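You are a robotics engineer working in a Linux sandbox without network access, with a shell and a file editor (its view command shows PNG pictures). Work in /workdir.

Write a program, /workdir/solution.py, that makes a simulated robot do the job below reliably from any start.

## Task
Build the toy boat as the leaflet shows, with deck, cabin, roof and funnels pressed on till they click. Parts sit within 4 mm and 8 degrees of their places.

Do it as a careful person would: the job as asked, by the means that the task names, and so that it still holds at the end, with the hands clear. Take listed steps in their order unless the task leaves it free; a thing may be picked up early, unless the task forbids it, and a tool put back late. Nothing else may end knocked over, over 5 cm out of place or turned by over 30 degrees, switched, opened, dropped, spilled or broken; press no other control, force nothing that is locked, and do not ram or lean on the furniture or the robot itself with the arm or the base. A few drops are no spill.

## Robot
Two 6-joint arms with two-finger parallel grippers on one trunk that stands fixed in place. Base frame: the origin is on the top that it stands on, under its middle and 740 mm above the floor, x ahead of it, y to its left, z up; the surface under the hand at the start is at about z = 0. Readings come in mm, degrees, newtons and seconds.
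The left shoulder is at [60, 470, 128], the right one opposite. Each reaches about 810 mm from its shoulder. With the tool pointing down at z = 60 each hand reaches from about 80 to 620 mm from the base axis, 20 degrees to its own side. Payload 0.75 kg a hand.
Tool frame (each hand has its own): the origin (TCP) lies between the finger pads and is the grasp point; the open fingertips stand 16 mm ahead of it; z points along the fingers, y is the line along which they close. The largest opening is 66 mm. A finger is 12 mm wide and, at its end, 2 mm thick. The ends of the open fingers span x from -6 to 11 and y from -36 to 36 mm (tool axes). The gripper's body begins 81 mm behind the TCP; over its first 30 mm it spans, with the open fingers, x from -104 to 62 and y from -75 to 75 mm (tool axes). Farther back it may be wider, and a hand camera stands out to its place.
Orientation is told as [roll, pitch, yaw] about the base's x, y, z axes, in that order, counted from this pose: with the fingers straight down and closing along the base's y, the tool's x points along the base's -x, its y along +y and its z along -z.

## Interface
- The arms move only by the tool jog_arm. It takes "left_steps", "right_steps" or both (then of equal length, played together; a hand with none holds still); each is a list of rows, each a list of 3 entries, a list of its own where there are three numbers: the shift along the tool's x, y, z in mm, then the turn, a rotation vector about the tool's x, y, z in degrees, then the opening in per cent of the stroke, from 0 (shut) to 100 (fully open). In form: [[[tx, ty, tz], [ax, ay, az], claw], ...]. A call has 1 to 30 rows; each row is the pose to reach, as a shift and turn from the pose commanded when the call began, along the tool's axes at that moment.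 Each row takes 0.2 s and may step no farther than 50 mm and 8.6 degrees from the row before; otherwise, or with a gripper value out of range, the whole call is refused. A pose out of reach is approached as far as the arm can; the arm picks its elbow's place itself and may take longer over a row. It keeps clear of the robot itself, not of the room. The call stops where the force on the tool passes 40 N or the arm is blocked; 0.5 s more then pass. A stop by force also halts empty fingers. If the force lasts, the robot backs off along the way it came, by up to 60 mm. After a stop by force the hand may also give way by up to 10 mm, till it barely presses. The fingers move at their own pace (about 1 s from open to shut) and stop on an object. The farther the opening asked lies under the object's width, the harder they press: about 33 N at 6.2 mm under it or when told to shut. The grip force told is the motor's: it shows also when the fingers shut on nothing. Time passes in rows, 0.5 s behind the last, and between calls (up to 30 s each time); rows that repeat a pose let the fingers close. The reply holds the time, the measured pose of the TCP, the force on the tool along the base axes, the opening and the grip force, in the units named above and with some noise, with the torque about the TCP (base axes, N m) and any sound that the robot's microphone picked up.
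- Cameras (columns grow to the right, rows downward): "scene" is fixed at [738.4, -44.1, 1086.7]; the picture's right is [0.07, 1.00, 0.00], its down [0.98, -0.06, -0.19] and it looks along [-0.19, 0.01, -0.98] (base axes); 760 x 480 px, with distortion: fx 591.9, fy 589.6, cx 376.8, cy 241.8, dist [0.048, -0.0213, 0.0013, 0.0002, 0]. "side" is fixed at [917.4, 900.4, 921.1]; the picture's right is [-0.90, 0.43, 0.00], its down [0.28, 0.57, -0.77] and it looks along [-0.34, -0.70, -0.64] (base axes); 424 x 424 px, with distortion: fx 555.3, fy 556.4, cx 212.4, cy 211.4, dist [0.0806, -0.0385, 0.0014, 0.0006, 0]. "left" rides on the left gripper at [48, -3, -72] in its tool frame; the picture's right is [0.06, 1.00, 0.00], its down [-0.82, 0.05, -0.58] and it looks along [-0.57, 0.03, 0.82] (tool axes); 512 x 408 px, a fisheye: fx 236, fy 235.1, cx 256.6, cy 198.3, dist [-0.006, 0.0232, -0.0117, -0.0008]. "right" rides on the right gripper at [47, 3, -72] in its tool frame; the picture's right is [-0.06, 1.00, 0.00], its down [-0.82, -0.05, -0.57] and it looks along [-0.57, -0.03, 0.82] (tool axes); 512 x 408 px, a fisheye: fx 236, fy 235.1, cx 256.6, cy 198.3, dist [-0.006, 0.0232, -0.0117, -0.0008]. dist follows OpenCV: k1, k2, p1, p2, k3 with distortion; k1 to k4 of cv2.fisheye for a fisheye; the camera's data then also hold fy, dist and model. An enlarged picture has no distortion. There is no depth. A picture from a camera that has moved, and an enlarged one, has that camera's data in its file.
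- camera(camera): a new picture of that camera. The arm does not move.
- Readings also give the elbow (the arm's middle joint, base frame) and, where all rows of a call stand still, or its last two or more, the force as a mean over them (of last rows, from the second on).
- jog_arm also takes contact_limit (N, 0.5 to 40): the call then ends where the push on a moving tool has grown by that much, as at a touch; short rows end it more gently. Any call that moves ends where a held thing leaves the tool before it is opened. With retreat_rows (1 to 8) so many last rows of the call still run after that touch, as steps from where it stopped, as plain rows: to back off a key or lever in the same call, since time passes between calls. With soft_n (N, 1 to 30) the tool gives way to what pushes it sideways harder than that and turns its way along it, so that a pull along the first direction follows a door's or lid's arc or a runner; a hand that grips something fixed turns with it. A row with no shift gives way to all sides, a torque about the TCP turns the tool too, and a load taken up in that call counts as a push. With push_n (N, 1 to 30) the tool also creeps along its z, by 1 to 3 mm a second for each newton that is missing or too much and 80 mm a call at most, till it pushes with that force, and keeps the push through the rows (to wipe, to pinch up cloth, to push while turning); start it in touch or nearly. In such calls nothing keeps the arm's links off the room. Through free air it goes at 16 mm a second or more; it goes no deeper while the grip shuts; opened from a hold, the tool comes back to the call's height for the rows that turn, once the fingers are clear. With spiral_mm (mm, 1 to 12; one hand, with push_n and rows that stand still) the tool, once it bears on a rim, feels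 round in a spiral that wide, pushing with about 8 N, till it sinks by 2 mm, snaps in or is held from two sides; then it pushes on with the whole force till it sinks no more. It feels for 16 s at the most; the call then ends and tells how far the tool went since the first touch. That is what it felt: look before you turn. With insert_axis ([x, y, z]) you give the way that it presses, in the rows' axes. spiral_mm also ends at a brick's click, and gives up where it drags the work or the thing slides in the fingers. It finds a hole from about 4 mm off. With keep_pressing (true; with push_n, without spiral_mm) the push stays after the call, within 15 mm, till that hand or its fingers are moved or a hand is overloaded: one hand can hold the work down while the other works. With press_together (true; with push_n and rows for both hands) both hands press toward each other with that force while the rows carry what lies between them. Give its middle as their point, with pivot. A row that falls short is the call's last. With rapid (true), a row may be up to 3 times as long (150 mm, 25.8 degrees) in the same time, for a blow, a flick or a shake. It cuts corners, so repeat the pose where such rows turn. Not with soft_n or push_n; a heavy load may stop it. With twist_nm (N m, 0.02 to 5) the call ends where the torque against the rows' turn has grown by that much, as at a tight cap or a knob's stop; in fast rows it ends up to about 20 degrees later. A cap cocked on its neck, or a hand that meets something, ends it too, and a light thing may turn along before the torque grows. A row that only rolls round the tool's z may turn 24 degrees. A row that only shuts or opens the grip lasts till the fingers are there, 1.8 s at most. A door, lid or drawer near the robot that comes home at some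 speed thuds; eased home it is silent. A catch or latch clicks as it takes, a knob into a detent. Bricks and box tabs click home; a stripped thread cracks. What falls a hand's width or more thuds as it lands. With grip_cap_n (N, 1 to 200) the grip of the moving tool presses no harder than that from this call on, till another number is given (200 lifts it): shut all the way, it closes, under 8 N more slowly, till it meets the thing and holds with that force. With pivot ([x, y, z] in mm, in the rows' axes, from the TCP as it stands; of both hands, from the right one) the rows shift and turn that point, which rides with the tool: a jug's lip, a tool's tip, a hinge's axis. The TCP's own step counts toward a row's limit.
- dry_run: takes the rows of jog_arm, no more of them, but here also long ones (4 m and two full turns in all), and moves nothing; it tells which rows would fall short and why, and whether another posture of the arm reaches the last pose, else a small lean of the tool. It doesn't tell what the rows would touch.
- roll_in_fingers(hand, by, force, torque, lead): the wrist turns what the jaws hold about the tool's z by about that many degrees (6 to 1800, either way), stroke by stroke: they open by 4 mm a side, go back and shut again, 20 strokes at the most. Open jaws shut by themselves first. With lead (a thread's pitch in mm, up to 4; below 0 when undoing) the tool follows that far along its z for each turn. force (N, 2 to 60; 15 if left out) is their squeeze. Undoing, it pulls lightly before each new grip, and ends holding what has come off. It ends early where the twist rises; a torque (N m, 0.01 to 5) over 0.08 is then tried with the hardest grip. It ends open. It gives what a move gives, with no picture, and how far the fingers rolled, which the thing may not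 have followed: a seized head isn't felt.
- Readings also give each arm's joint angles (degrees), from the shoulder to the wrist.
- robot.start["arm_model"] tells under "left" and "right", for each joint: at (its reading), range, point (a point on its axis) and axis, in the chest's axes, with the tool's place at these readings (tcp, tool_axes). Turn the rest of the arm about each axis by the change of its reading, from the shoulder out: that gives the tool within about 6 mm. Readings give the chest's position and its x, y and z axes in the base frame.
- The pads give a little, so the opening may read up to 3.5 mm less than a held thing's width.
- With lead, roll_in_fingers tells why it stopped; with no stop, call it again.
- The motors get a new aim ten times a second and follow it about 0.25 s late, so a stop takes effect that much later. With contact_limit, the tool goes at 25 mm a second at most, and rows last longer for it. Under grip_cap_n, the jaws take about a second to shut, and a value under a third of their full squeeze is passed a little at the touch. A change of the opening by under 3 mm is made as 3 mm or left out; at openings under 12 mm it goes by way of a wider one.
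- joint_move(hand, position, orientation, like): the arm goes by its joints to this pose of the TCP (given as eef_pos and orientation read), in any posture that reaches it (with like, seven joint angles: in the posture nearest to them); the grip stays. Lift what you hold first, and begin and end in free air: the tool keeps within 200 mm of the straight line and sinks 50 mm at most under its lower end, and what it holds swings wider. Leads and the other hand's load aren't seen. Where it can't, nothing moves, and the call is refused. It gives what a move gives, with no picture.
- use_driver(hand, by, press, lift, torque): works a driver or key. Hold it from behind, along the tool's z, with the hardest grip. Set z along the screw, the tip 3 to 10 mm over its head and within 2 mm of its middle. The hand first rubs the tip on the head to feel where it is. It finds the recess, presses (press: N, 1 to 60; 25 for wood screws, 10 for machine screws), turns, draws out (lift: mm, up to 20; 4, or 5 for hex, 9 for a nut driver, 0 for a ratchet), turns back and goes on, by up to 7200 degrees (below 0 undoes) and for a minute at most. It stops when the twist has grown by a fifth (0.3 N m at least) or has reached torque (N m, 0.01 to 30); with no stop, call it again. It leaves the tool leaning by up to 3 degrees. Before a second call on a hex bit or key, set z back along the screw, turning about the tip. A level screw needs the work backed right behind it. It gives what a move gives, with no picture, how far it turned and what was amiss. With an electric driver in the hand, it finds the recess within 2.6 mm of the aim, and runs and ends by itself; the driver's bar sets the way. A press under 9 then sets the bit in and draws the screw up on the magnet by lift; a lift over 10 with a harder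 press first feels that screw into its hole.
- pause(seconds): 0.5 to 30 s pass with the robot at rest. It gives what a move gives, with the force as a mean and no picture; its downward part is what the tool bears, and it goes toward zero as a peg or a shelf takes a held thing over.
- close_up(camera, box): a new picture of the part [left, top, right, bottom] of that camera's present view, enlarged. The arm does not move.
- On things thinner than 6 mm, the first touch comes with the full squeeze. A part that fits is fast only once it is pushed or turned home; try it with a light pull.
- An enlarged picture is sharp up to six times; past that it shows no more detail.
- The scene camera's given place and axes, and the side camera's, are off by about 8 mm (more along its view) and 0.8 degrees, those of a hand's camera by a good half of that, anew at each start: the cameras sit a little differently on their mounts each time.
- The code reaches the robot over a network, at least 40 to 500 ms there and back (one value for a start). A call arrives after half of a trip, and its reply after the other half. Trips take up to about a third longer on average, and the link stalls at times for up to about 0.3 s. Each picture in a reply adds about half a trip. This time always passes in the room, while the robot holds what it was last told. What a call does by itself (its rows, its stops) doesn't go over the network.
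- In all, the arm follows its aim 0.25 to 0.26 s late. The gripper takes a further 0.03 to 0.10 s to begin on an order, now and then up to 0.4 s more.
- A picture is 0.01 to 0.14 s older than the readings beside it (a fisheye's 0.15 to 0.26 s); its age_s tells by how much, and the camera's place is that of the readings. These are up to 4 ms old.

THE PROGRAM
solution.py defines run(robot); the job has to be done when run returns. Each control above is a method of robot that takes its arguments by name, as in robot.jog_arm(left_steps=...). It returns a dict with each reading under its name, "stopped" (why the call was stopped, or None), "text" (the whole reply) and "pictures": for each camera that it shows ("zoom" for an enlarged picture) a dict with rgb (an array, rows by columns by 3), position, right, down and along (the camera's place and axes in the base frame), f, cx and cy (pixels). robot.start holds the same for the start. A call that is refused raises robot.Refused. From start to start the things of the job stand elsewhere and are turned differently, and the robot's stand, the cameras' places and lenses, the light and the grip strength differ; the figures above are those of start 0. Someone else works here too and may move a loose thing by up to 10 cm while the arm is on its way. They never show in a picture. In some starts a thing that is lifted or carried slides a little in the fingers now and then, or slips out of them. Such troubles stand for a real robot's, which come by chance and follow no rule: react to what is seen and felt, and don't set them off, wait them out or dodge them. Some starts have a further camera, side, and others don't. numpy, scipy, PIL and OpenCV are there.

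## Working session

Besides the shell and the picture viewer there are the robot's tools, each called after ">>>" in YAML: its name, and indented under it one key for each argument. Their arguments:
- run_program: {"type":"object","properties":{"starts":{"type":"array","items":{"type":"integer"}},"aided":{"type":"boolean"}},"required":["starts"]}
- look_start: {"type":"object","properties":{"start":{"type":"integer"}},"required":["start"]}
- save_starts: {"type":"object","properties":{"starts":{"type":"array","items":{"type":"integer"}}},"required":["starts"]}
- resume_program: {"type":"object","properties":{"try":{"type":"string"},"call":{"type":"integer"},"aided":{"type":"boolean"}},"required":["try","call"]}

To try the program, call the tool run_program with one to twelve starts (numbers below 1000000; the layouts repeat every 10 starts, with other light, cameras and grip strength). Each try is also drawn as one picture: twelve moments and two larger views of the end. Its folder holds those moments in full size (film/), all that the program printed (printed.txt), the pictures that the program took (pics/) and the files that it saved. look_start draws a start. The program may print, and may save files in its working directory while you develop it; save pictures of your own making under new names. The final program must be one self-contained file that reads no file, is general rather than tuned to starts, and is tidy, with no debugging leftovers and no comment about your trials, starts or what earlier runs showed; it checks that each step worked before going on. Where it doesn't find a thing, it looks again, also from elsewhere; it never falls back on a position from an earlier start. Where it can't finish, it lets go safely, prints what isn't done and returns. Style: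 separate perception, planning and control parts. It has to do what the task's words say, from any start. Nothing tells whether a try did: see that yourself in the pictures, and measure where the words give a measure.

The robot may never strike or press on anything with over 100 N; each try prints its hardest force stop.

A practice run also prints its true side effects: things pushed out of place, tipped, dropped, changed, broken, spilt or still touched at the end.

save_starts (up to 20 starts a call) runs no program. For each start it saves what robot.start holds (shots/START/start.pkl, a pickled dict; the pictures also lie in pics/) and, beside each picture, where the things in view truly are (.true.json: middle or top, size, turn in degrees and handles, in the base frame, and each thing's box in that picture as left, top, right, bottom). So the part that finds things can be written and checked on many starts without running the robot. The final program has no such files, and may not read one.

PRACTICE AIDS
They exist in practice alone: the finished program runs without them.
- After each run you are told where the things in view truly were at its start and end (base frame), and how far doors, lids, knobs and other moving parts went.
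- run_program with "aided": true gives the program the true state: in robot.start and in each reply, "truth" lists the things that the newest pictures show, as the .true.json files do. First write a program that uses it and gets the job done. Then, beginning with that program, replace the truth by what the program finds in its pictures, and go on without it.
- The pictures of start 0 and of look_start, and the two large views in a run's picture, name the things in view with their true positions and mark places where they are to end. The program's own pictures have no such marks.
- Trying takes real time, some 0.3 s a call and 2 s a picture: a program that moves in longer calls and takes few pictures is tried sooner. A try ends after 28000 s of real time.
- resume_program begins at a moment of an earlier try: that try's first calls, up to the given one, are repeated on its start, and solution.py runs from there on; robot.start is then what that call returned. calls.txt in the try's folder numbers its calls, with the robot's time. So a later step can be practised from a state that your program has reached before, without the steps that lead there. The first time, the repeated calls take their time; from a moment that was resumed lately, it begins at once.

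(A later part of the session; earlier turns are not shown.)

```bash
cd /workdir && cat src/55_eyes.py src/50_world.py
```

```text
# ======================================================================================
# Perception: taking pictures, and looking for things in them
# ======================================================================================

FIT_FLOOR = spread(0.12, 0.12)
AROUND = np.vstack([np.eye(3), -np.eye(3)])
FAIR, PLAIN_TO_SEE = 1.05, 1.55


def merit_of(sighting):
    """How sure it is that a sighting shows the thing, from its edges and its colour."""
    return sighting.match + sighting.colour if sighting.match > 0.64 and sighting.share > 0.35 else 0.0


def recognised(sighting):
    """Whether a sighting in a close view does show the thing."""
    return sighting.tint > 0.3 and sighting.match > 0.72 - 0.15 * sighting.colour


class Camera(Body):
    """A fixed camera, or one that rides on an arm's hand."""

    def __init__(self, name, picture, world, arm=None):
        super().__init__(name)
        self.whole, self.arm = View(picture), arm
        if arm is None:
            world.put(self, None, self.whole.told, spread((8, 8, 14), 0.8))
        else:
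            world.put(self, arm.hand, inverse(arm.linkage.reading) @ self.whole.told, spread(4, 0.45))
        self.whole.cast = self.table_colour()

    def table_colour(self):
        """Log red and blue over green of the bare table top between the trays."""
        spots = carry(inverse(self.pose), np.mgrid[340:690:6, -190:60:6, 0:1].reshape(3, -1).T)
        pixels = self.whole.project(spots[self.whole.shows(spots)])
        if len(pixels) < 100:
            return self.whole.cast
        red, green, blue = np.log(sample(self.whole.rgb, pixels[None])[0] + 4).T
        lit = green > np.percentile(green, 85) - 0.25
        return np.median((red - green)[lit]), np.median((blue - green)[lit])

    def box_round(self, points):
        """A box of the whole picture that holds these points of the base frame."""
        pixels = self.whole.project(carry(inverse(self.pose), points))
        low, high = (np.clip(p, 0, self.whole.size) for p in (pixels.min(0), pixels.max(0)))
        aspect = self.whole.size / self.whole.size.max() if self.arm is None else np.ones(2)
        half = np.minimum(aspect * max(((high - low) / aspect).max() / 2, 45), self.whole.size / 2)
        middle = np.clip((low + high) / 2, half, self.whole.size - half)
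        return np.round(np.r_[middle - half, middle + half]).astype(int).tolist()


class Eyes:
    """Takes pictures and feeds what they show to the filter."""

    def __init__(self, robot, world, arms, table):
        self.robot, self.world, self.table = robot, world, table
        pictures = robot.start["pictures"]
        self.fixed = [Camera(name, pictures[name], world) for name in ("scene", "side") if name in pictures]
        for arm in arms:
            arm.camera = Camera(arm.side, pictures[arm.side], world, arm)

    def shoot(self, camera, points=None):
        """A picture, enlarged to these points of the base frame if they fill little of it."""
        box = None if points is None else camera.box_round(points)
        if box is None or box[2] - box[0] > (0.62 if camera.arm else 0.9) * camera.whole.size[0]:
            picture = self.robot.camera(camera=camera.name)["pictures"][camera.name]
        else:
            picture = self.robot.close_up(camera=camera.name, box=box)["pictures"]["zoom"]
        return View(picture, camera.whole.cast)

    def tiles(self, camera, area=WORK_AREA):
        """Pictures of an area's two halves, with the areas that they cover."""
        x0, x1, y0, y1 = area
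        areas = np.array([(x0, x1, y0, 0.4 * y0 + 0.6 * y1), (x0, x1, 0.6 * y0 + 0.4 * y1, y1)])
        return [(self.shoot(camera, [(x, y, z) for x in a[:2] for y in a[2:] for z in (0, 50)]), a) for a in areas]

    def surround(self, body, camera, points, margin=4.0):
        """Base-frame points round these points of a body, as far out as its pose is in doubt."""
        doubt = self.world.relative(body, camera)[2]
        margin += 2.5 * np.sqrt(np.diag(doubt)[:3].max())
        return carry(body.pose, (np.asarray(points)[:, None] + margin * AROUND).reshape(-1, 3))

    def screens(self, camera, view, apart):
        """All that can hide something in this view, but for the parts set `apart`."""
        screens, frame = Shape(), inverse(camera.pose)
        for part in self.table.parts:
            if part.known and part not in apart and view.shows(carry(frame @ part.pose, part.shape.cloud()[::9]), -30).any():
                screens.add(part.shape, frame @ part.pose)
        if camera.arm:
            screens.add(finger_shape(camera.arm.width, 1.2), frame @ camera.arm.hand.pose)
        return screens

    def group(self, thing):
        """The parts that are looked for together with a thing, and their shape."""
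        group, shape = [thing] + thing.riders, Shape()
        for part in group:
            shape.add(part.shape, inverse(thing.pose) @ part.pose)
        return group, shape

    def sight(self, camera, view, body, slack=1.0):
        """Fit a body near where it is expected; the slack widens the search."""
        group, shape = self.group(body)
        expected, _, doubt = self.world.relative(body, camera)
        doubt = 3 * doubt + spread(0.5 * slack, 0.6 * slack)
        sighting = locate(view, shape, expected, doubt, self.screens(camera, view, group))
        sighting.pull = (np.linalg.inv(doubt) + sighting.information) @ twist_between(expected, sighting.frame)
        return sighting

    def believe(self, camera, body, sighting):
        """Take in a fit; if it is far from what was expected, it is the body that has moved."""
        damping = np.linalg.inv(np.eye(6) + sighting.information @ FIT_FLOOR)
        information, pull = damping @ sighting.information, damping @ sighting.pull
        _, slope, doubt = self.world.relative(body, camera)
        change = np.linalg.solve(np.linalg.inv(doubt) + information, pull)
        if oddness(change, doubt) > 25:
            self.world.loosen(body, 4 * np.outer(change, change))
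            doubt = self.world.relative(body, camera)[2]
        self.world.absorb(slope, doubt, information, pull)

    def measure(self, camera, view, body):
        """Find a body in a view and take that in.  Returns whether it was there, None if it is hidden."""
        sighting = self.sight(camera, view, body)
        if sighting.share < 0.025:
            return None
        if sighting.match < 0.66:
            wider = self.sight(camera, view, body, 8.0)
            sighting = wider if wider.match > sighting.match + 0.08 else sighting
        if sighting.match > 0.55:
            self.believe(camera, body, sighting)
        return sighting.match > 0.55

    def look_at(self, camera, part):
        """Measure a part in a new picture.  Returns whether it was there."""
        return self.measure(camera, self.shoot(camera, self.surround(part, camera, part.cloud()[::7])), part)

    def look_at_seat(self, camera, part, margin=14):
        """Measure a part and the boat round its seat in one picture.  Returns whether each was there."""
        cloud, hull = part.cloud()[::7], self.table.hull
        seat = carry(inverse(part.support.seat) @ part.seat, cloud)
        view = self.shoot(camera, np.vstack([self.surround(part, camera, cloud), self.surround(part.support, camera, seat, margin)]))
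        seen = self.measure(camera, view, part)
        boat = [self.measure(camera, view, body) for body in dict.fromkeys((hull, part.support))]
        return bool(seen), any(boat) or False not in boat

    def close_view(self, camera, frame, thing):
        """An enlarged picture of a thing that may be at this pose."""
        return self.shoot(camera, carry(frame, thing.cloud()[::7, None] + 14 * AROUND).reshape(-1, 3))

    def confirm(self, camera, tiles, thing):
        """Whether a thing still is about where it was; where the tiles leave a doubt, a close view decides."""
        view = min(tiles, key=lambda tile: abs(tile[1][2:].mean() - thing.pose[1, 3]))[0]
        sighting = self.sight(camera, view, thing, 3.0)
        if sighting.share < 0.35 or merit_of(sighting) > FAIR:
            return True
        return recognised(self.sight(camera, self.close_view(camera, thing.pose, thing), thing, 3.0))

    def on_seat(self, camera, part):
        """Look for a part on its seat.  Returns whether it is there, or None if the seat is hidden."""
        self.world.put(part, part.support, inverse(part.support.seat) @ part.seat, spread(1.2, 1.6))
        view = self.close_view(camera, part.pose, part)
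        self.measure(camera, view, self.table.hull)
        sighting = self.sight(camera, view, part, 3.0)
        if sighting.share < 0.2:
            return None
        if recognised(sighting):
            self.believe(camera, part, sighting)
        return recognised(sighting)

    def room_for(self, camera, view, thing):
        """A function that tells the floor's height at places, or NaN where the view shows another thing."""
        frame, taken = inverse(camera.pose), np.zeros(view.size[::-1], np.uint8)
        for rival in self.table.rivals(thing):
            points = carry(frame @ rival.pose, rival.shape.cloud())
            if view.shows(points).any():
                cv2.fillConvexPoly(taken, cv2.convexHull(view.project(points[view.shows(points)]).astype(np.int32)), 1)

        def ground(places):
            height = self.table.ground(places) * (thing not in self.table.trays)
            pixels = view.project(carry(frame, np.c_[places[:, :2], height + 5]))
            columns, rows = np.clip(pixels, 0, view.size - 1).astype(int).T
            return np.where(taken[rows, columns], np.nan, height)
        return ground

    def candidates(self, camera, tiles, thing, neutral):
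        """Fits of a thing at the likeliest places in these pictures, each with its rest and doubt."""
        eye, (group, shape) = camera.pose, self.group(thing)
        options = [(*option, view) for view, area in tiles for option in
                   scan(view, eye, shape, thing.rests(), area, self.room_for(camera, view, thing), neutral)]
        for _, frame, doubt, view in sorted(options, key=lambda option: -option[0])[:8]:
            yield locate(view, shape, inverse(eye) @ frame, doubt, self.screens(camera, view, group)), frame, doubt

    def seek(self, camera, tiles, thing):
        """Look for a thing all over these pictures, by its colour and then by its edges alone."""
        thing.known, (group, shape) = False, self.group(thing)
        for neutral in (1.5, 0.0):
            doubtful = []
            for sighting, frame, doubt in self.candidates(camera, tiles, thing, neutral):
                if merit_of(sighting) > PLAIN_TO_SEE:
                    return self.adopt(camera, thing, sighting, frame)
                if sighting.match > 0.5 and sighting.share > 0.5:
                    doubtful.append((sighting, frame, doubt))
            for rough, frame, doubt in sorted(doubtful, key=lambda fit: -fit[0].match - neutral * fit[0].colour)[:3]:
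                view = self.close_view(camera, camera.pose @ rough.frame, thing)
                sighting = locate(view, shape, rough.frame, doubt, self.screens(camera, view, group))
                if recognised(sighting):
                    return self.adopt(camera, thing, sighting, frame)

    def adopt(self, camera, thing, sighting, rest):
        """Start a thing's estimate from a sighting of it that lies as in `rest`."""
        seen = camera.pose @ sighting.frame
        if not thing.period and lean_of(rest) < 10 * DEG:
            heading = heading_of(thing.pose) if thing.slot else self.table.square_heading(seen[:3, 3])
            spin = upright((0, 0, 0), heading - heading_of(seen))
            seen, rest, sighting.frame = seen @ spin, rest @ spin, sighting.frame @ spin
            sighting.information = twist_map(spin).T @ sighting.information @ twist_map(spin)
        frame = upright((0, 0, 0), heading_of(seen @ inverse(rest))) @ rest
        frame[:2, 3] = seen[:2, 3]
        self.world.put(thing, None, frame, resting_spread(frame, 40, 20))
        sighting.pull = sighting.information @ twist_between(inverse(camera.pose) @ frame, sighting.frame)
        self.believe(camera, thing, sighting)
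        thing.known = True

    def find_fingers(self, arm):
        """Learn where the hand's camera sits from where it sees the fingers."""
        camera, shape = arm.camera, finger_shape(arm.width)
        view = self.shoot(camera, self.surround(arm.hand, camera, [(3, y * arm.width / 2, z) for y in (1, -1) for z in (16, -15)]))
        expected, _, doubt = self.world.relative(arm.hand, camera)
        doubt = doubt + twist_map(camera.local) @ spread(0.5, 0.1) @ twist_map(camera.local).T
        sighting = locate(view, shape, expected, doubt)
        if sighting.match > 0.45:
            sighting.pull = (np.linalg.inv(doubt) + sighting.information) @ twist_between(expected, sighting.frame)
            self.believe(camera, arm.hand, sighting)
        return sighting.match > 0.45


# ======================================================================================
# Perception: one filter over the poses of the parts, the hands and the cameras
# ======================================================================================

STRAIGHTEST = 12 * DEG


class Body:
    """Something whose pose is estimated relative to a parent, or to the base if it has none."""

    def __init__(self, name):
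        self.name, self.parent, self.local, self.slot = name, None, np.eye(4), None

    @property
    def pose(self):
        return self.local if self.parent is None else self.parent.pose @ self.local

    def own_slope(self):
        return np.eye(6)

    def nudge(self, change):
        self.local = twisted(self.local, change)

    def rides_on(self, other):
        return self is other or (self.parent is not None and self.parent.rides_on(other))


class Linkage(Body):
    """An arm's joints.  Its estimated state is how far each joint truly is from its reading."""

    TURNING = [0, 1, 3, 4, 5, 6]

    def __init__(self, name, model, chest):
        super().__init__(name)
        self.home = np.radians(model["at"])[self.TURNING]
        self.limits = np.radians(model["range"])[self.TURNING]
        self.points = carry(chest, model["point"])[self.TURNING]
        self.axes = unit(np.array(model["axis"])[self.TURNING] @ chest[:3, :3].T)
        self.tool = chest @ pose(Rotation.from_matrix(np.array(model["tool_axes"]).T).as_matrix(), model["tcp"])
        self.shoulder, elbow, wrist = self.points[[1, 2, 4]]
        self.lengths = np.linalg.norm([elbow - self.shoulder, wrist - elbow, self.tool[:3, 3] - wrist], axis=1)
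        self.joints, self.offsets, self.reading = self.home, np.zeros(6), self.tool

    def forward(self, joints):
        """The tool's pose, and its twist for a turn of each joint."""
        frame, axes, points = np.eye(4), np.zeros((6, 3)), np.zeros((6, 3))
        for k in range(6):
            axes[k], points[k] = frame[:3, :3] @ self.axes[k], carry(frame, self.points[k])
            rotation = turn(self.axes[k] * (joints[k] - self.home[k]))
            frame = frame @ pose(rotation, self.points[k] - rotation @ self.points[k])
        frame = frame @ self.tool
        return frame, np.c_[np.cross(axes, frame[:3, 3] - points) @ frame[:3, :3], axes @ frame[:3, :3]].T

    def solve(self, target, joints):
        """The joints near those given that bring the model's tool as close to the target as they can."""
        weights = np.r_[1, 1, 1, 300, 300, 300]
        for _ in range(25):
            frame, slope = self.forward(joints)
            slope, miss = slope * weights[:, None], twist_between(frame, target) * weights
            step = np.linalg.solve(slope.T @ slope + 25 * np.eye(6), slope.T @ miss)
            if joints[2] + step[2] < STRAIGHTEST:
                step = np.linalg.solve(slope.T @ slope + np.diag([25, 25, 1e12, 25, 25, 25]), slope.T @ miss)
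                step[2] = (STRAIGHTEST - joints[2]) / 2
            joints = joints + step * min(1, 0.3 / (np.abs(step).max() + 1e-12))
            if np.abs(step).max() < 1e-5:
                break
        return joints

    def moved(self, change):
        """What the tool's pose would read after that change of the joints."""
        return self.reading @ inverse(self.forward(self.joints)[0]) @ self.forward(self.joints + change)[0]

    def take(self, reading, joints):
        self.reading, self.joints = reading, self.solve(reading, joints)
        self.nudge(0)

    def own_slope(self):
        return self.slope

    def nudge(self, change):
        self.offsets = self.offsets + change
        self.local, self.slope = self.moved(self.offsets), self.forward(self.joints + self.offsets)[1]


class World:
    """A Kalman filter whose state is a twist for each body."""

    def __init__(self):
        self.bodies, self.covariance = [], np.zeros((0, 0))

    def put(self, body, parent, local, doubt):
        """Start a body's estimate afresh."""
        if body.slot is None:
            body.slot = slice(len(self.covariance), len(self.covariance) + 6)
            self.bodies.append(body)
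            self.covariance = np.pad(self.covariance, (0, 6))
        body.parent, body.local = parent, local
        self.covariance[body.slot] = self.covariance[:, body.slot] = 0
        self.loosen(body, doubt)
        return body

    def loosen(self, body, doubt):
        self.covariance[body.slot, body.slot] += doubt

    def fade(self, body, kept, doubt):
        """Let a body's offset from its parent drift back to nothing, give or take the doubt."""
        body.local = twisted(np.eye(4), kept * twist_between(np.eye(4), body.local))
        self.covariance[body.slot] *= kept
        self.covariance[:, body.slot] *= kept
        self.loosen(body, (1 - kept ** 2) * doubt)

    def slope(self, body):
        slope = np.zeros((6, len(self.covariance)))
        if body is not None:
            if body.parent is not None:
                slope = twist_map(inverse(body.local)) @ self.slope(body.parent)
            slope[:, body.slot] += body.own_slope()
        return slope

    def relative(self, body, base=None):
        """A body's pose in the frame of another, that pose's slope over the state, and its doubt."""
        frame = body.pose if base is None else inverse(base.pose) @ body.pose
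        slope = self.slope(body) - twist_map(inverse(frame)) @ self.slope(base)
        return frame, slope, slope @ self.covariance @ slope.T + spread(1e-3, 1e-4)

    def attach(self, body, parent):
        """From now on the body moves with that parent."""
        frame, slope, _ = self.relative(body, parent)
        change = np.eye(len(self.covariance))
        change[body.slot] = slope
        self.covariance = change @ self.covariance @ change.T
        body.parent, body.local = parent, frame

    def absorb(self, slope, doubt, information, pull):
        """Take in a measurement of a relative pose; `pull` is its information times its surprise."""
        belief = np.linalg.inv(doubt)
        after = np.linalg.inv(belief + information)
        gain = self.covariance @ slope.T @ belief
        self.covariance -= gain @ (doubt - after) @ gain.T
        self.covariance = (self.covariance + self.covariance.T) / 2
        change = gain @ after @ pull
        for body in self.bodies:
            body.nudge(change[body.slot])

    def tell(self, body, base, frame, doubt):
        """Take in that a body is at a pose in the frame of `base`, give or take the doubt."""
        expected, slope, own = self.relative(body, base)
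        information = np.linalg.inv(doubt)
        self.absorb(slope, own, information, information @ twist_between(expected, frame))
```

```bash
cd /workdir && cat dev/harness.py dev/core.py dev/mk.py dev/chk.py dev/st.py dev/tr.py dev/x_spiral.py; ls runs | tail -20
```

```text
# ---------------- development only ----------------
import pickle,io,sys,time,os,json,builtins
sys.path.insert(0,'/workdir/dev')
from draw import overlay
np.set_printoptions(suppress=True,precision=1,linewidth=200)
NAMES={'hull':'boat hull','aft weight':'ballast weight','fore weight':'ballast weight','axle':'paddle wheel axle','deck':'boat deck','cabin':'boat cabin','roof':'cabin roof','aft funnel':'boat funnel','fore funnel':'boat funnel','orange buoy':'orange lifebuoy','white buoy':'white lifebuoy','captain':'toy captain','mast':'boat mast'}
def log(*a):
    with open('log.txt','a') as f: builtins.print(*a,file=f)
def print(*a):
    log('##',SPY.n,*a);builtins.print(SPY.n,*[str(x)[:110] for x in a])
def truth_pose(t):
    c=np.array(t['centre'],float);c[2]=t['foot_top_z'][0] if 'axle' not in t['name'] else c[2]
    return upright(c,t['yaw']*DEG)
class Spy:
    def __init__(s,robot,n=0): s.r=robot;s.start=robot.start;s.Refused=robot.Refused;s.n=n;s.truth=[];s.t=0;s.known=[];s.last=None
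    def __getattr__(s,name):
        def call(**k):
            r=getattr(s.r,name)(**k);s.n+=1;s.t=r.get('time_s',s.t);s.last=r
            if 'truth' in r and r.get('pictures'):
                T=r['truth'];s.truth=T['things'] if isinstance(T,dict) else T
                with open('truth.jsonl','a') as f: f.write(json.dumps([s.n,s.t,k.get('camera'),[{q:t.get(q) for q in('name','centre','yaw','tilt','foot_top_z')} for t in s.truth if 'centre' in t]])+'\n')
            extra={k:v for k,v in r.items() if k in('sound','sounds','heard')}
            if r['stopped']: log(r['text'][:400])
            if r['stopped'] or extra: log('   !',s.n,name,r['stopped'],extra)
            return r
        return call
SPY=None
class P(pickle.Pickler):
    def persistent_id(s,o):
        if o is SPY: return 'robot'
        if isinstance(o,type) and globals().get(o.__name__) is o and o.__module__==__name__: return o.__name__
class U(pickle.Unpickler):
    def persistent_load(s,n): return SPY if n=='robot' else globals()[n]
def checkpoint(J):
    P(open('cp_%d.pkl'%SPY.n,'wb')).dump((SPY.n,J));log('== checkpoint call',SPY.n,'t',SPY.t,'real %.0f cpu %.0f'%(time.time()-T0,time.process_time()))
def restore(path):
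    SPY.n,J=U(open(path,'rb')).load();J.mishaps=(Trouble,SPY.Refused);return J
T0=time.time()
def wrap(cls,name):
    def deco(f):
        old=getattr(cls,name);setattr(cls,name,lambda self,*a,**k:f(old,self,*a,**k))
    return deco
def dump_view(v):
    if not hasattr(v,'tag'):
        v.tag='view_%04d_%d'%(SPY.n,len([f for f in os.listdir('.') if f.startswith('view_%04d'%SPY.n)]))
        cv2.imwrite(v.tag+'.jpg',v.rgb[...,::-1].astype(np.uint8),[cv2.IMWRITE_JPEG_QUALITY,97,cv2.IMWRITE_JPEG_SAMPLING_FACTOR,cv2.IMWRITE_JPEG_SAMPLING_FACTOR_444])
        with open('views.jsonl','a') as f: f.write(json.dumps(dict(tag=v.tag,focal=v.focal.tolist(),centre=v.centre.tolist(),model=v.model,dist=None if v.dist is None else v.dist.tolist(),cast=[float(c) for c in v.cast]))+'\n')
@wrap(Eyes,'sight')
def _(old,self,camera,view,body,slack=1.0):
    e=self.world.relative(body,camera)[0];s=old(self,camera,view,body,slack);d=twist_between(e,s.frame)
    if camera.arm or merit_of(s)<1.25:
        fr=inverse(camera.pose);dump_view(view)
        with open('sights.jsonl','a') as f: f.write(json.dumps(dict(n=SPY.n,view=view.tag,cam=camera.name,body=body.name,slack=slack,held=bool(camera.arm and camera.arm.held is body),riders=[p.name for p in body.riders],parts={p.name:(fr@p.pose).round(5).tolist() for p in self.table.parts if p.known or p is body},hand=camera.arm and (fr@camera.arm.hand.pose).round(5).tolist(),width=camera.arm and camera.arm.width,doubt=self.world.relative(body,camera)[2].tolist(),frame=s.frame.round(5).tolist(),match=s.match,colour=s.colour,share=s.share,campose=camera.pose.round(5).tolist()))+'\n')
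        log('     see %d %s %s%s m%.2f c%.2f s%.2f'%(SPY.n,camera.name,body.name,' wide' if slack>3 else '',s.match,s.colour,s.share),d[:3],d[3:]/DEG)
        view.marks=getattr(view,'marks',[])+[s]
        cv2.imwrite('fit_%04d.jpg'%SPY.n,overlay(view,view.marks,1.25,'%d %s'%(SPY.n,body.name)))
    return s
@wrap(Eyes,'adopt')
def _(old,self,camera,thing,s,rest):
    old(self,camera,thing,s,rest);log('   found',SPY.n,camera.name,thing.name,'m%.2f c%.2f'%(s.match,s.colour),thing.pose[:3,3],'h%.0f lean%.0f'%(heading_of(thing.pose)/DEG,lean_of(thing.pose)/DEG))
def note(self,what,part,arm):
    m=part.miss();log('  ',SPY.n,what,part.name,m[:3],m[3:]/DEG,'F',arm.force,'w',arm.width)
Hands.note=note
@wrap(Hands,'take')
def _(old,self,arm,part,st):
    a=part.pose@st.grasp;log('-- take',SPY.n,part.name,part.pose[:3,3],arm.side,'t%d h%d cost%.0f open%d'%(np.arctan2(a[:3,2]@np.cross(a[:3,1],UP),-a[2,2])/DEG,np.arctan2(-a[0,1],a[1,1])/DEG,st.cost,st.opening));old(self,arm,part,st);log('   held',arm.width)
@wrap(Arm,'trim')
def _(old,self,tip,target,tol,**k):
    n,t=SPY.n,SPY.t;a=twist_between(self.hand.pose@tip,target);r=old(self,tip,target,tol,**k);m=twist_between(self.hand.pose@tip,target)
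    log('     trim',r,SPY.n-n,'calls %.0fs'%(SPY.t-t),a[:3],'->',m[:3],m[3:]/DEG,'sag',(self.sag/DEG).round(2).tolist());return r
@wrap(Arm,'send')
def _(old,self,commands,opening=None):
    before=self.linkage.joints;old(self,commands,opening);s=self.side
    with open('arm.jsonl','a') as f: f.write(json.dumps(dict(n=SPY.n,t=SPY.t,side=s,by=sys._getframe(2).f_code.co_name,rows=len(commands),before=before.tolist(),joints=self.linkage.joints.tolist(),lead=self.lead().tolist(),sag=self.sag.tolist(),force=self.force.tolist(),torque=list(SPY.last[s+'_torque']),held=self.held and self.held.name,adrift=self.adrift,grip=SPY.last[s+'_grip_force'],width=self.width))+'\n')
@wrap(Job,'advance')
def _(old,self):
    m,self.mishaps=self.mishaps,None;checkpoint(self);self.mishaps=m;old(self)
def begin(robot):
    global SPY;SPY=Spy(robot);return SPY
_run=run
def run(robot):
    _run(begin(robot));SPY.camera(camera='scene');print('t',SPY.t,'real %.0f cpu %.0f'%(time.time()-T0,time.process_time()))
import re,json,os,glob,pickle,sys
W='/workdir/'
def params():
    t=open(W+'src/30_models.tpl').read()
    P={k:float(v) for k,v in re.findall(r'<(\w+)=(-?[\d.]+)>',t)}
    if os.path.exists(W+'src/params.json'): P.update({k:v for k,v in json.load(open(W+'src/params.json')).items() if k in P})
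    return P
def models_src(P=None,nd=None):
    P=P or params()
    fmt=(lambda k,v:repr(float(v))) if nd is None else (lambda k,v:'%g'%round(v,3 if '_s' in k and abs(v)<1.01 and k[-2:] in('sx','sy') else nd))
    return re.sub(r'<(\w+)(=-?[\d.]+)?>',lambda m:fmt(m.group(1),P[m.group(1)]),open(W+'src/30_models.tpl').read())
def source(upto='99',nd=None):
    out=''
    for f in sorted(glob.glob(W+'src/[0-9]*')):
        if os.path.basename(f)[:2]>upto: continue
        out+=models_src(nd=nd) if f.endswith('.tpl') else open(f).read()
    return out
def load(g,upto='99'):
    s=source(upto);fn='/tmp/solution_dev.py';open(fn,'w').write(s);exec(compile(s,fn,'exec'),g)
import sys;sys.path.insert(0,'/workdir/dev')
import core
s=core.source()
for f in sys.argv[1:]: s+='\n\n'+open('/workdir/dev/'+f+'.py').read()
open('/workdir/solution.py','w').write(s)
compile(s,'solution.py','exec')
"""end state of aided runs: each part's distance from its place (mm) and tilt, in the hull's frame"""
import sys,glob,json,numpy as np
SEAT={'ballast weight':[(-68,16),(30,16)],'paddle wheel axle':[(-35,29)],'boat deck':[(0,54)],'boat cabin':[(-20,64.5)],'cabin roof':[(-20,90.5)],'boat funnel':[(-39,108),(-1,108)],'orange lifebuoy':[(-80,50)],'white lifebuoy':[(-80,60)],'toy captain':[(42,66)],'boat mast':[(76,92)]}
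def check(T):
    h=next(t for t in T if t['name']=='boat hull');a=np.radians(h['yaw']);R=np.array([[np.cos(a),-np.sin(a)],[np.sin(a),np.cos(a)]]);out=[]
    for t in T:
        if t['name'] in SEAT:
            p=np.r_[(np.array(t['centre'][:2])-h['centre'][:2])@R,t['centre'][2]];e=min(np.linalg.norm(p-(x,0,z)) for x,z in SEAT[t['name']])
            y=(t['yaw']-h['yaw']+180)%360-180
            out.append('%s %.1f%s%s'%(t['name'].split()[-1][:4],e,'/t%d'%t['tilt'] if t['tilt'] else '','/y%d'%y if 'capt' in t['name'] else ''))
    return ' '.join(out)
if __name__=='__main__':
  for run in sorted(glob.glob('runs/'+sys.argv[1]+'*')):
    print(run[5:],check(json.loads(open(run+'/truth.jsonl').readlines()[-1])[3]))
import sys,re,glob,collections
for run in sorted(glob.glob('runs/'+sys.argv[1]+'*')):
    L=open(run+'/log.txt').read().splitlines();C=collections.Counter(re.match(r'\s+\d+ hover (.*?) \[',l).group(1) for l in L if ' hover ' in l)
    T=[l for l in L if l.startswith('     trim')]
    print(run[5:],' '.join('%s:%d'%(''.join(w[:3] for w in k.split()),v) for k,v in C.items()),'| trims ok %d/%d'%(sum('True' in t for t in T),len(T)),'| troubles',sum('Trouble' in l for l in L))
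import json,sys,numpy as np
# changes of the true places through a run
run=sys.argv[1];pat=sys.argv[2] if len(sys.argv)>2 else '';seen=[]
for l in open(f'runs/{run}/truth.jsonl'):
    n,t,cam,T=json.loads(l)
    for x in T:
        if pat not in x['name']: continue
        key=(x['name'],tuple(x['centre']),x['tilt'])
        if not any(k[0]==key[0] and np.linalg.norm(np.subtract(k[1],key[1]))<(2.5 if pat else 12) for k in seen[-40:]):
            seen.append(key)
            if n>20: print(n,t,cam,x['name'],x['centre'],x['yaw'],x['tilt'])
def run(robot):
    R=begin(robot);J=restore('/workdir/runs/019_start28/cp_131.pkl');H=J.hands;part=J.table.waiting()[0];hull=J.table.hull
    def seat(self,arm,stance):
        self.travel(arm,raised(part.target(),part.depth+25)@inverse(part.local));self.look_at_seat(arm,part,80)
        for k,off in enumerate([(0,2),(0,-2),(2,0),(-1.5,1.5),(0,3),(1.5,-2)]*2):
            arm.go(raised(part.target(),part.depth+HOVER+.5)@inverse(part.local),4)
            if arm.adrift: arm.engage()
            self.world.loosen(part,spread(.3,.6));self.look_at_seat(arm,part)
            arm.trim(part.local,twisted(raised(part.target(),part.depth)@shift(*off,0),HOVER*arm.arc(part.local)[0]),AIMING)
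            arm.dip(part.local,max(part.miss()[2]-part.depth,0)+2.5);m0=part.miss();h0=hull.pose;l0=part.local;t0=SPY.t
            if k<6:
                arm.ease()
                r=R.jog_arm(**{arm.side+'_steps':[[[0,0,0],[0,0,0],0]]*2},push_n=5,spiral_mm=4,insert_axis=(-UP@arm.linkage.reading[:3,:3]).tolist())
                arm.take(r);arm.command=arm.linkage.moved(arm.sag);arm.adrift=True;txt=r['text'];log(txt[:900])
            else:
                goal=part.target()@shift(*(-1.0*unit(m0[:2])),m0[2])
                change=arm.change_for(goal@inverse(part.local));down=np.sign(-arm.arc(part.local)[1])
                way=np.where(down!=0,down,np.tanh(change/(.1*DEG)));lead=arm.sag+arm.lead_for(-UP*3)+SLIDING*way
                arm.send([arm.linkage.moved(lead+s*change) for s in np.r_[0,np.linspace(0,1,14),1]])
            m1=part.miss();f=arm.force;t1=SPY.t;self.world.loosen(part,spread(.5,1));self.look_at_seat(arm,part);m=part.miss();d=twist_between(h0,hull.pose);e=twist_between(l0,part.local)
            builtins.print('spiral' if k<6 else 'slide',m0[:3],m1[:3],m[:3],m[3:]/DEG,'F',f,'hull',d[:2],'slip',e[:3],e[3:]/DEG,'%.0fs'%(t1-t0))
        raise SystemExit
    Hands.seat=seat
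    try: J.fit(part)
    except SystemExit: pass
020_start25
020_start28
021_start28
022_start28
023_start23
023_start26
023_start29
023_start31
024_start1
024_start11
024_start2
025_start28
026_start23
026_start27
026_start33
026_start34
026_start35
026_start36
026_start37
026_start38
```

```bash
cd /workdir && python dev/st.py 026; for s in 23 27 33 34 35 36 37 38; do echo == $s; grep -E " (hover|dip|down|seen|after) (aft weight|fore weight)" runs/026_start$s/log.txt | cut -c1-130 | head -40; done | head -150
```

```text
026_start23 aftwei:1 forwei:2 axl:1 dec:1 cab:1 roo:1 aftfun:1 forfun:1 orabuo:1 whibuo:1 cap:1 mas:1 | trims ok 24/30 | troubles 0
026_start27 aftwei:7 forwei:1 axl:1 dec:1 cab:1 roo:1 aftfun:1 forfun:1 orabuo:1 whibuo:1 cap:1 mas:1 | trims ok 22/36 | troubles 3
026_start33 aftwei:1 forwei:2 axl:1 dec:1 cab:1 roo:1 aftfun:1 forfun:1 orabuo:1 whibuo:1 cap:1 mas:1 | trims ok 22/30 | troubles 0
026_start34 aftwei:1 forwei:1 axl:1 dec:1 cab:1 roo:1 aftfun:1 forfun:1 orabuo:1 whibuo:1 cap:1 mas:1 | trims ok 24/29 | troubles 1
026_start35 aftwei:5 forwei:1 axl:1 dec:1 cab:1 roo:1 aftfun:1 forfun:1 orabuo:1 whibuo:1 cap:2 mas:1 | trims ok 23/36 | troubles 2
026_start36 aftwei:2 forwei:1 axl:1 dec:1 cab:3 roo:3 aftfun:1 forfun:1 orabuo:1 whibuo:1 cap:1 mas:1 | trims ok 17/34 | troubles 0
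026_start37 aftwei:1 forwei:1 axl:1 dec:1 cab:1 roo:3 aftfun:1 forfun:1 orabuo:1 whibuo:1 cap:1 mas:4 | trims ok 18/34 | troubles 0
026_start38 aftwei:1 forwei:1 axl:1 dec:1 cab:1 roo:1 aftfun:1 forfun:1 orabuo:1 whibuo:1 cap:1 mas:1 | trims ok 18/29 | troubles 0
== 23
   156 hover aft weight [ 0.   1.  12.9] [ 1.3 -0.4 -0.8] F [1.5 1.9 1.5] w 14.9
   157 dip aft weight [ 0.6 -0.6  3. ] [ 0.3 -0.5 -0.9] F [-4.7 -4.5  0. ] w 14.9
   158 down aft weight [-1.7  1.3 -0.8] [0.1 0.3 0. ] F [-5.8 -5.4  1.5] w 14.9
   159 seen aft weight [-0.2  0.3 -0. ] [-0.8 -0.2 -1. ] F [-5.8 -5.4  1.5] w 14.9
   163 after aft weight [ 0.8  0.9 -0.8] [-0.5 -2.9  0.1] F [ 1.8  1.  -1.9] w 30.0
   187 hover fore weight [-0.3 -0.5 10.1] [-1.4 -0.2  0.2] F [ 4.2  6.2 -1.6] w 14.9
   188 dip fore weight [-0.8 -0.6  6.4] [-1.3 -0.1  0.2] F [-3.  -4.7  2.8] w 14.9
   190 down fore weight [10.1  0.3  6.4] [-2.8 -0.7  0.2] F [-6.  -8.8  6.6] w 14.9
   191 seen fore weight [10.  -4.9  6.6] [-2.9 -1.   1.6] F [-6.  -8.8  6.6] w 14.9
   197 hover fore weight [ 0.3 -1.  10.6] [-0.1 -0.2  0.1] F [-1.2  0.2 -3. ] w 14.9
   198 dip fore weight [-0.4  0.9  1.4] [0.8 0.2 0.1] F [-3.4 -3.6 -0.5] w 14.9
   199 down fore weight [-0.3 -0.2  0.1] [-0.4 -0.  -0.1] F [7.3 9.4 2.9] w 14.9
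   200 seen fore weight [ 0.  -0.4  0. ] [-0.3 -0.2 -0.2] F [7.3 9.4 2.9] w 14.9
   204 after fore weight [ 0.7 -0.8 -0.7] [-0.6 -2.6 -0. ] F [-0.8 -1.3 -2.9] w 30.0
== 27
   155 hover aft weight [-0.5  0.7 10.3] [-0.3 -0.3 -0.4] F [ 2.1  3.2 -0.7] w 14.9
   156 dip aft weight [-0.9  1.   6.9] [-0.7 -0.3 -0.5] F [-7.3 -6.7  3.4] w 14.9
   158 down aft weight [-10.9   0.2   6.6] [ 0.9  0.  -0.1] F [-3.3 -3.5  8.2] w 14.9
   159 seen aft weight [-18.3   1.8   9.9] [ 0.7 -1.4  1.9] F [-3.3 -3.5  8.2] w 14.9
   165 hover aft weight [-9.5  4.6 22.2] [ 1.8 -0.1  0.5] F [-5.1 -0.8 11. ] w 14.9
   167 dip aft weight [-9.7  6.6 22. ] [ 1.8 -0.1  0.6] F [-7.2 -6.2 14.7] w 14.9
   169 down aft weight [-19.1   5.4  22.1] [3.4 0.1 0.9] F [-4.3 -4.9  6.4] w 14.9
   170 seen aft weight [-13.8   7.7   8.9] [3.2 5.7 1.9] F [-4.3 -4.9  6.4] w 14.9
   176 hover aft weight [-0.2  1.4 11.5] [ 0.1  0.6 -0.4] F [-1.6 -0.6 -1.6] w 14.9
   177 dip aft weight [-0.4  1.   7.4] [-0.3  0.6 -0.5] F [-2.3 -1.4  6.6] w 14.9
   179 down aft weight [-9.9  0.1  7.4] [ 1.1  0.9 -0.5] F [-2.4 -3.2  7.6] w 14.9
   195 hover aft weight [-1.8 -2.1 11. ] [-0.2  1.1  0.1] F [-0.5  0.2 -2.1] w 14.9
   196 dip aft weight [-2.3 -1.7  6.5] [0.3 1.3 0.1] F [-1.7 -1.7  5.5] w 14.9
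   198 down aft weight [ 6.9 -3.2  6. ] [-1.1  0.9  0.1] F [-6.6 -5.8  9.2] w 14.9
   199 seen aft weight [  6.3 -10.1   8.2] [-2.1  5.4 -1.3] F [-6.6 -5.8  9.2] w 14.9
   205 hover aft weight [ 0.5 -2.8 11. ] [-0.6 -1.1 -0.1] F [ 3.8  1.2 -2.3] w 14.9
   206 dip aft weight [ 0.2 -2.4  7.1] [-0.3 -1.  -0.1] F [-1.2 -1.1  5.2] w 14.9
   208 down aft weight [ 9.1 -2.5  6.3] [-1.9 -1.3 -0.2] F [-3.5 -3.5  7.6] w 14.9
   209 seen aft weight [  8.7 -12.8   6.6] [-2.4 -2.3 -0.3] F [-3.5 -3.5  7.6] w 14.9
   215 hover aft weight [-0.3 -1.  10.8] [ 1.8 -0.6 -0. ] F [ 1.5  0.5 -0.7] w 14.9
   216 dip aft weight [ 0.2 -1.5 10.1] [ 1.8 -0.7 -0. ] F [-2.8 -1.5  8.7] w 14.9
   218 down aft weight [ 7.8 -5.7  9.6] [ 0.2 -1.2 -0. ] F [-7.1 -3.8  6.8] w 14.9
   219 seen aft weight [ 20.2 -13.5   9.3] [ 1.1 -0.1 -0.3] F [-7.1 -3.8  6.8] w 14.9
   236 hover aft weight [ 0.2  1.6 11.9] [ 0.2 -0.8 -0.3] F [-4.5 -3.5  0.7] w 14.9
   237 dip aft weight [0.1 1.5 9.1] [-0.1 -0.8 -0.4] F [-2.3 -1.3  7.5] w 14.9
   239 down aft weight [3.1 1.7 2. ] [ 1.3 -0.4 -0.2] F [2.  2.5 7.3] w 14.9
   240 seen aft weight [ 1.3 -0.2  0.1] [-0.3 -1.  -0.4] F [2.  2.5 7.3] w 14.9
   244 after aft weight [1.3 0.  0.3] [-1.5 -1.4 -0.9] F [ 0.8  0.8 -4.4] w 26.1
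   267 hover fore weight [ 0.7 -1.5 12.1] [-0.8 -0.4  0.6] F [-1.7 -0.9 -1.2] w 14.9
   268 dip fore weight [ 0.3 -0.7  6.6] [-0.3 -0.2  0.6] F [-0.3 -1.1  5.8] w 14.9
   270 down fore weight [ 8.8 -2.2 -0.5] [-2.  -1.   0.4] F [ 0.4 -0.2  5.6] w 14.9
   271 seen fore weight [ 1.8 -1.  -0.2] [-3.2 -1.4  0.4] F [ 0.4 -0.2  5.6] w 14.9
   275 after fore weight [ 1.4 -0.7  0.3] [ 0.2 -1.4  0.2] F [ 1.3  1.3 -2.3] w 30.0
== 33
   175 hover aft weight [ 0.  -0.2  9.7] [-0.   0.4  0.5] F [-6.5 -6.5 -0.8] w 15.0
   176 dip aft weight [-0.5  1.6  1.9] [0.7 0.5 0.4] F [-1.3 -1.4  0.5] w 15.0
   177 down aft weight [-0.4 -0.  -0.5] [-0.2 -0.   0. ] F [6.6 5.3 4.2] w 15.0
   178 seen aft weight [ 0.  -0.2 -0.5] [0.6 0.1 0.3] F [6.6 5.3 4.2] w 15.0
   182 after aft weight [ 0.4 -0.7 -0.8] [ 0.2 -0.2 -0.3] F [-0.6 -0.5 -3.4] w 26.0
   207 hover fore weight [-0.6 -1.4 10.7] [-0.3  0.6 -0.1] F [ 1.6  2.4 -0.1] w 15.0
   208 dip fore weight [-0.5 -2.5  7. ] [-0.5  0.7 -0.2] F [2.5 1.9 5.8] w 15.0
   210 down fore weight [ 9.8 -3.2  6.5] [-2.   0.4 -0.2] F [-6.5 -9.2  7. ] w 15.0
   211 seen fore weight [ 1.6 -3.8  6.5] [-2.8  0.2  1.9] F [-6.5 -9.2  7. ] w 15.0
   217 hover fore weight [ 0.7 -1.6 12.3] [-0.4 -0.4  0.1] F [-2.7 -2.7 -1.4] w 15.0
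   218 dip fore weight [ 0.5 -2.1  7.1] [-0.1 -0.3  0.1] F [-0.4 -0.5  4.6] w 15.0
   220 down fore weight [ 0.4 -1.1 -0. ] [-1.7 -0.7  0.1] F [ 0.  -0.7  1.3] w 15.0
   221 seen fore weight [ 1.4  0.  -0. ] [-1.9 -0.3  0.6] F [ 0.  -0.7  1.3] w 15.0
   225 after fore weight [ 1.7  0.4 -0.6] [ 0.2 -1.1  0.7] F [-1.4 -0.3 -2.4] w 30.0
== 34
   159 hover aft weight [ 1.  -1.6  9.6] [ 1.1 -0.5 -0.5] F [4.7 4.8 0.3] w 15.1
   160 dip aft weight [ 1.3 -1.8  7.1] [ 1.3 -0.5 -0.4] F [-6.8 -6.6  4.7] w 15.1
   162 down aft weight [-1.9  0.5  0.2] [ 0.4 -0.8 -0.3] F [2.  4.1 3.8] w 15.1
   163 seen aft weight [-1.3  0.9  0.2] [ 0.4 -1.1 -0.1] F [2.  4.1 3.8] w 15.1
   167 after aft weight [-0.9  1.4  0.4] [ 1.7  0.8 -1.2] F [-0.7 -1.4 -3.7] w 26.0
   191 hover fore weight [-0.5  0.2  9.8] [0.3 0.2 0.3] F [-5.3 -6.5 -1.5] w 15.1
   192 dip fore weight [ 0.7 -1.5  1.7] [-0.4 -0.2  0.3] F [-2.8 -4.4  0.1] w 15.1
   193 down fore weight [ 0.4 -0.5 -0.3] [-0.1 -0.1 -0.1] F [2.8 1.8 5.8] w 15.1
   194 seen fore weight [0.5 0.1 0.1] [ 1.2 -0.3 -0.8] F [2.8 1.8 5.8] w 15.1
   198 after fore weight [-1.2  0.6 -0.5] [-0.4  2.1 -0.6] F [ 1.6  0.6 -1.9] w 29.9
== 35
   155 hover aft weight [-0.7 -0.7  9.4] [-1.7  0.6 -0. ] F [ 1.1  1.  -2.1] w 15.0
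   156 dip aft weight [-1.4 -0.3  6.2] [-1.6  0.9 -0.1] F [-4.8 -4.5  4.2] w 15.0
   158 down aft weight [ -0.1 -10.3   0.2] [-3.4  0.8 -0.4] F [2.2 2.  4.4] w 15.0
   159 seen aft weight [-0.5 -0.3  1. ] [-2.9  4.4  0.8] F [2.2 2.  4.4] w 15.0
   165 hover aft weight [-0.6 -0.8  9.4] [0.5 0.7 0. ] F [ 2.4  2.5 -1.5] w 15.0
   166 dip aft weight [-1.4 -1.   7. ] [ 0.5  0.9 -0. ] F [-6.2 -5.6  3.8] w 15.0
   168 down aft weight [ 9.4 -2.1  6.8] [-0.9  1.  -0.2] F [-7.4 -8.1  6.8] w 15.0
   169 seen aft weight [ 5.3 -5.1  6.4] [ 0.9  0.5 -0.5] F [-7.4 -8.1  6.8] w 15.0
   175 hover aft weight [-0.3 -0.1  8. ] [-1.2  0.2  0.1] F [ 5.3  4.4 -0.7] w 15.0
   176 dip aft weight [-1.  -0.3  6.3] [-1.3  0.3  0.1] F [0.6 1.3 8. ] w 15.0
   178 down aft weight [-4.5  1.8 -0.3] [-2.6 -0.1 -0. ] F [-1.2 -1.7  3. ] w 15.0
   179 seen aft weight [-0.7  0.8  0.1] [-3.3  0.1  0.4] F [-1.2 -1.7  3. ] w 15.0
   183 after aft weight [-1.1  3.2 -1.1] [0.3 0.1 0.1] F [-0.9 -0.6 -2.1] w 25.9
   208 hover aft weight [-0.4 -1.3  9.5] [-2.   1.   0.1] F [-0.9 -1.2 -3. ] w 15.0
   209 dip aft weight [-1.1 -1.2  6.9] [-1.8  1.2  0.1] F [-5.  -5.3  2.3] w 15.0
   211 down aft weight [ 3.7 -5.  -0.6] [-3.2  0.8 -0. ] F [3.9 3.4 4. ] w 15.0
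   212 seen aft weight [-0.9 -3.1  4.8] [-4.1  2.8 -1.2] F [3.9 3.4 4. ] w 15.0
   217 hover aft weight [ 0.3 -0.2 10.1] [ 0.7 -0.9  0.1] F [ 0.1 -0.3 -2.3] w 15.0
   218 dip aft weight [-1.   0.8  3.6] [ 1.1 -0.6  0.2] F [-3.8 -3.2  0.8] w 15.0
   219 down aft weight [-0.4  0.5 -0.3] [-0.  0. -0.] F [8.4 8.1 3. ] w 15.0
   220 seen aft weight [ 0.3  0.2 -0.1] [ 0.5 -0.3  2.2] F [8.4 8.1 3. ] w 15.0
   224 after aft weight [ 0.6 -0.5 -0.7] [-0.5  0.3  1. ] F [-1.2 -1.7 -3.1] w 30.1
   248 hover fore weight [-0.3 -0.7 10.4] [-2.3  0.4 -0.5] F [-1.1 -2.9 -0.9] w 15.0
   249 dip fore weight [-1.   0.7  6.1] [-1.8  0.7 -0.4] F [-0.1  0.1  5.3] w 15.0
   251 down fore weight [ 0.1 -1.9 -0.5] [-2.8  0.3 -0.7] F [5.2 7.1 6.7] w 15.0
   252 seen fore weight [ 0.1 -1.2 -0. ] [-3.   0.5 -0.2] F [5.2 7.1 6.7] w 15.0
   256 after fore weight [ 0.6 -0.8 -0.7] [-0.2 -0.6 -0.2] F [-0.5 -0.6 -4.1] w 30.1
== 36
   173 hover aft weight [-1.1  0.3 10.2] [-2.1  0.2 -0. ] F [ 4.9  6.4 -1.8] w 15.0
   174 dip aft weight [-1.9  0.5  6.5] [-2.3  0.3 -0.1] F [0.  0.6 5. ] w 15.0
   176 down aft weight [5.  9.6 1.1] [-0.4  0.9 -0. ] F [-2.8 -1.8  4.1] w 15.0
   177 seen aft weight [ 1.  -0.6  0.9] [-0.9  5.3 -0.9] F [-2.8 -1.8  4.1] w 15.0
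   183 hover aft weight [-1.4  1.7 12.9] [ 0.   0.5 -0.1] F [-1.2 -0.9 -0.5] w 15.0
   184 dip aft weight [-1.6  1.   7.4] [-0.5  0.5 -0.3] F [-4.9 -6.1  2.4] w 15.0
   186 down aft weight [3.6 2.2 0.9] [ 0.9  0.9 -0. ] F [-1.7 -1.4  4.3] w 15.0
   187 seen aft weight [ 2.1 -0.6 -0.1] [ 0.2  1.1 -0.4] F [-1.7 -1.4  4.3] w 15.0
   191 after aft weight [ 2.  -0.5 -0.7] [-0.1 -1.9 -0.1] F [-0.5 -1.2 -2.8] w 30.0
   221 hover fore weight [ 0.3 -0.9 12.4] [-2.7  0.2  0.1] F [-4.8 -5.8 -2.3] w 15.0
   222 dip fore weight [-0.6  1.7  0.4] [-1.5  0.6  0.2] F [-6.3 -8.8 -0.9] w 15.0
   223 down fore weight [ 0.2  0.3 -0.4] [ 0.1  0.1 -0. ] F [-6.5 -7.2  3. ] w 15.0
   224 seen fore weight [ 0.3 -0.2 -0.2] [1.4 0.1 0.9] F [-6.5 -7.2  3. ] w 15.0
   228 after fore weight [ 1.  -0.8 -1.2] [-0.  -1.7 -0.3] F [-2.1 -2.3 -2.9] w 30.0
== 37
   169 hover aft weight [-0.   0.8 13.5] [-0.2  1.   0. ] F [-1.2 -2.1 -2. ] w 15.1
   170 dip aft weight [ 0.9 -1.8  2.7] [-1.3  0.6  0. ] F [-5.8 -7.  -1. ] w 15.1
   171 down aft weight [-0.1 -0.8  1. ] [ 0.1  0.2 -0.1] F [6.5 8.3 3.2] w 15.1
   172 seen aft weight [ 0.3 -0.7  0.4] [-0.2 -2.8 -2.2] F [6.5 8.3 3.2] w 15.1
   176 after aft weight [-1.  -0.3  1.1] [-0.5 -0.2 -0.5] F [ 2.1  2.2 -2.8] w 29.9
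   210 hover fore weight [-0.6 -1.  12.3] [-2.9 -0.1 -0.1] F [-4.4 -4.5 -0.6] w 15.1
   211 dip fore weight [-1.1  0.5  5.7] [-2.4  0.2 -0.1] F [0.3 0.3 5.3] w 15.1
   213 down fore weight [-0.7 -2.3 -0.9] [-4.1 -0.2 -0.3] F [4.5 5.  7.6] w 15.1
   214 seen fore weight [ 1.5 -1.  -0.1] [-1.4 -0.6  0.4] F [4.5 5.  7.6] w 15.1
   218 after fore weight [ 1.9 -0.2 -0.5] [-0.1 -2.   0.9] F [-0.2 -0.7 -2. ] w 29.9
== 38
   164 hover aft weight [-0.1 -0.1  8.6] [ 0.2 -0.3  0.1] F [ 2.6  1.6 -2.3] w 15.0
   165 dip aft weight [-0.3  1.2  2.9] [ 0.7 -0.2  0.1] F [-4.9 -3.7 -1.2] w 15.0
   166 down aft weight [ 0.4  0.1 -0.4] [ 0.  -0.2  0. ] F [2.  3.2 3.8] w 15.0
   167 seen aft weight [ 0.2 -0.4 -0.4] [ 0.3 -0.   0.1] F [2.  3.2 3.8] w 15.0
   171 after aft weight [-0.4 -0.4 -0.4] [ 0.3  2.3 -0.7] F [-0.4 -0.7 -2.3] w 30.0
   196 hover fore weight [-0.9  1.1 12.9] [ 0.2  0.  -0. ] F [-0.8 -1.5 -0.1] w 15.0
   197 dip fore weight [ 0.  -1.2  1.9] [-0.8 -0.3 -0. ] F [-5.9 -4.9  0. ] w 15.0
   198 down fore weight [ 0.1 -0.3 -0.2] [ 0.  -0.   0.1] F [5.1 6.7 4. ] w 15.0
   199 seen fore weight [-0.1  0.3 -0.2] [ 1.5  0.1 -1.1] F [5.1 6.7 4. ] w 15.0
   203 after fore weight [-0.9  0.4 -1. ] [ 0.4  1.4 -0.5] F [ 0.4 -0.2 -2.7] w 30.0
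```

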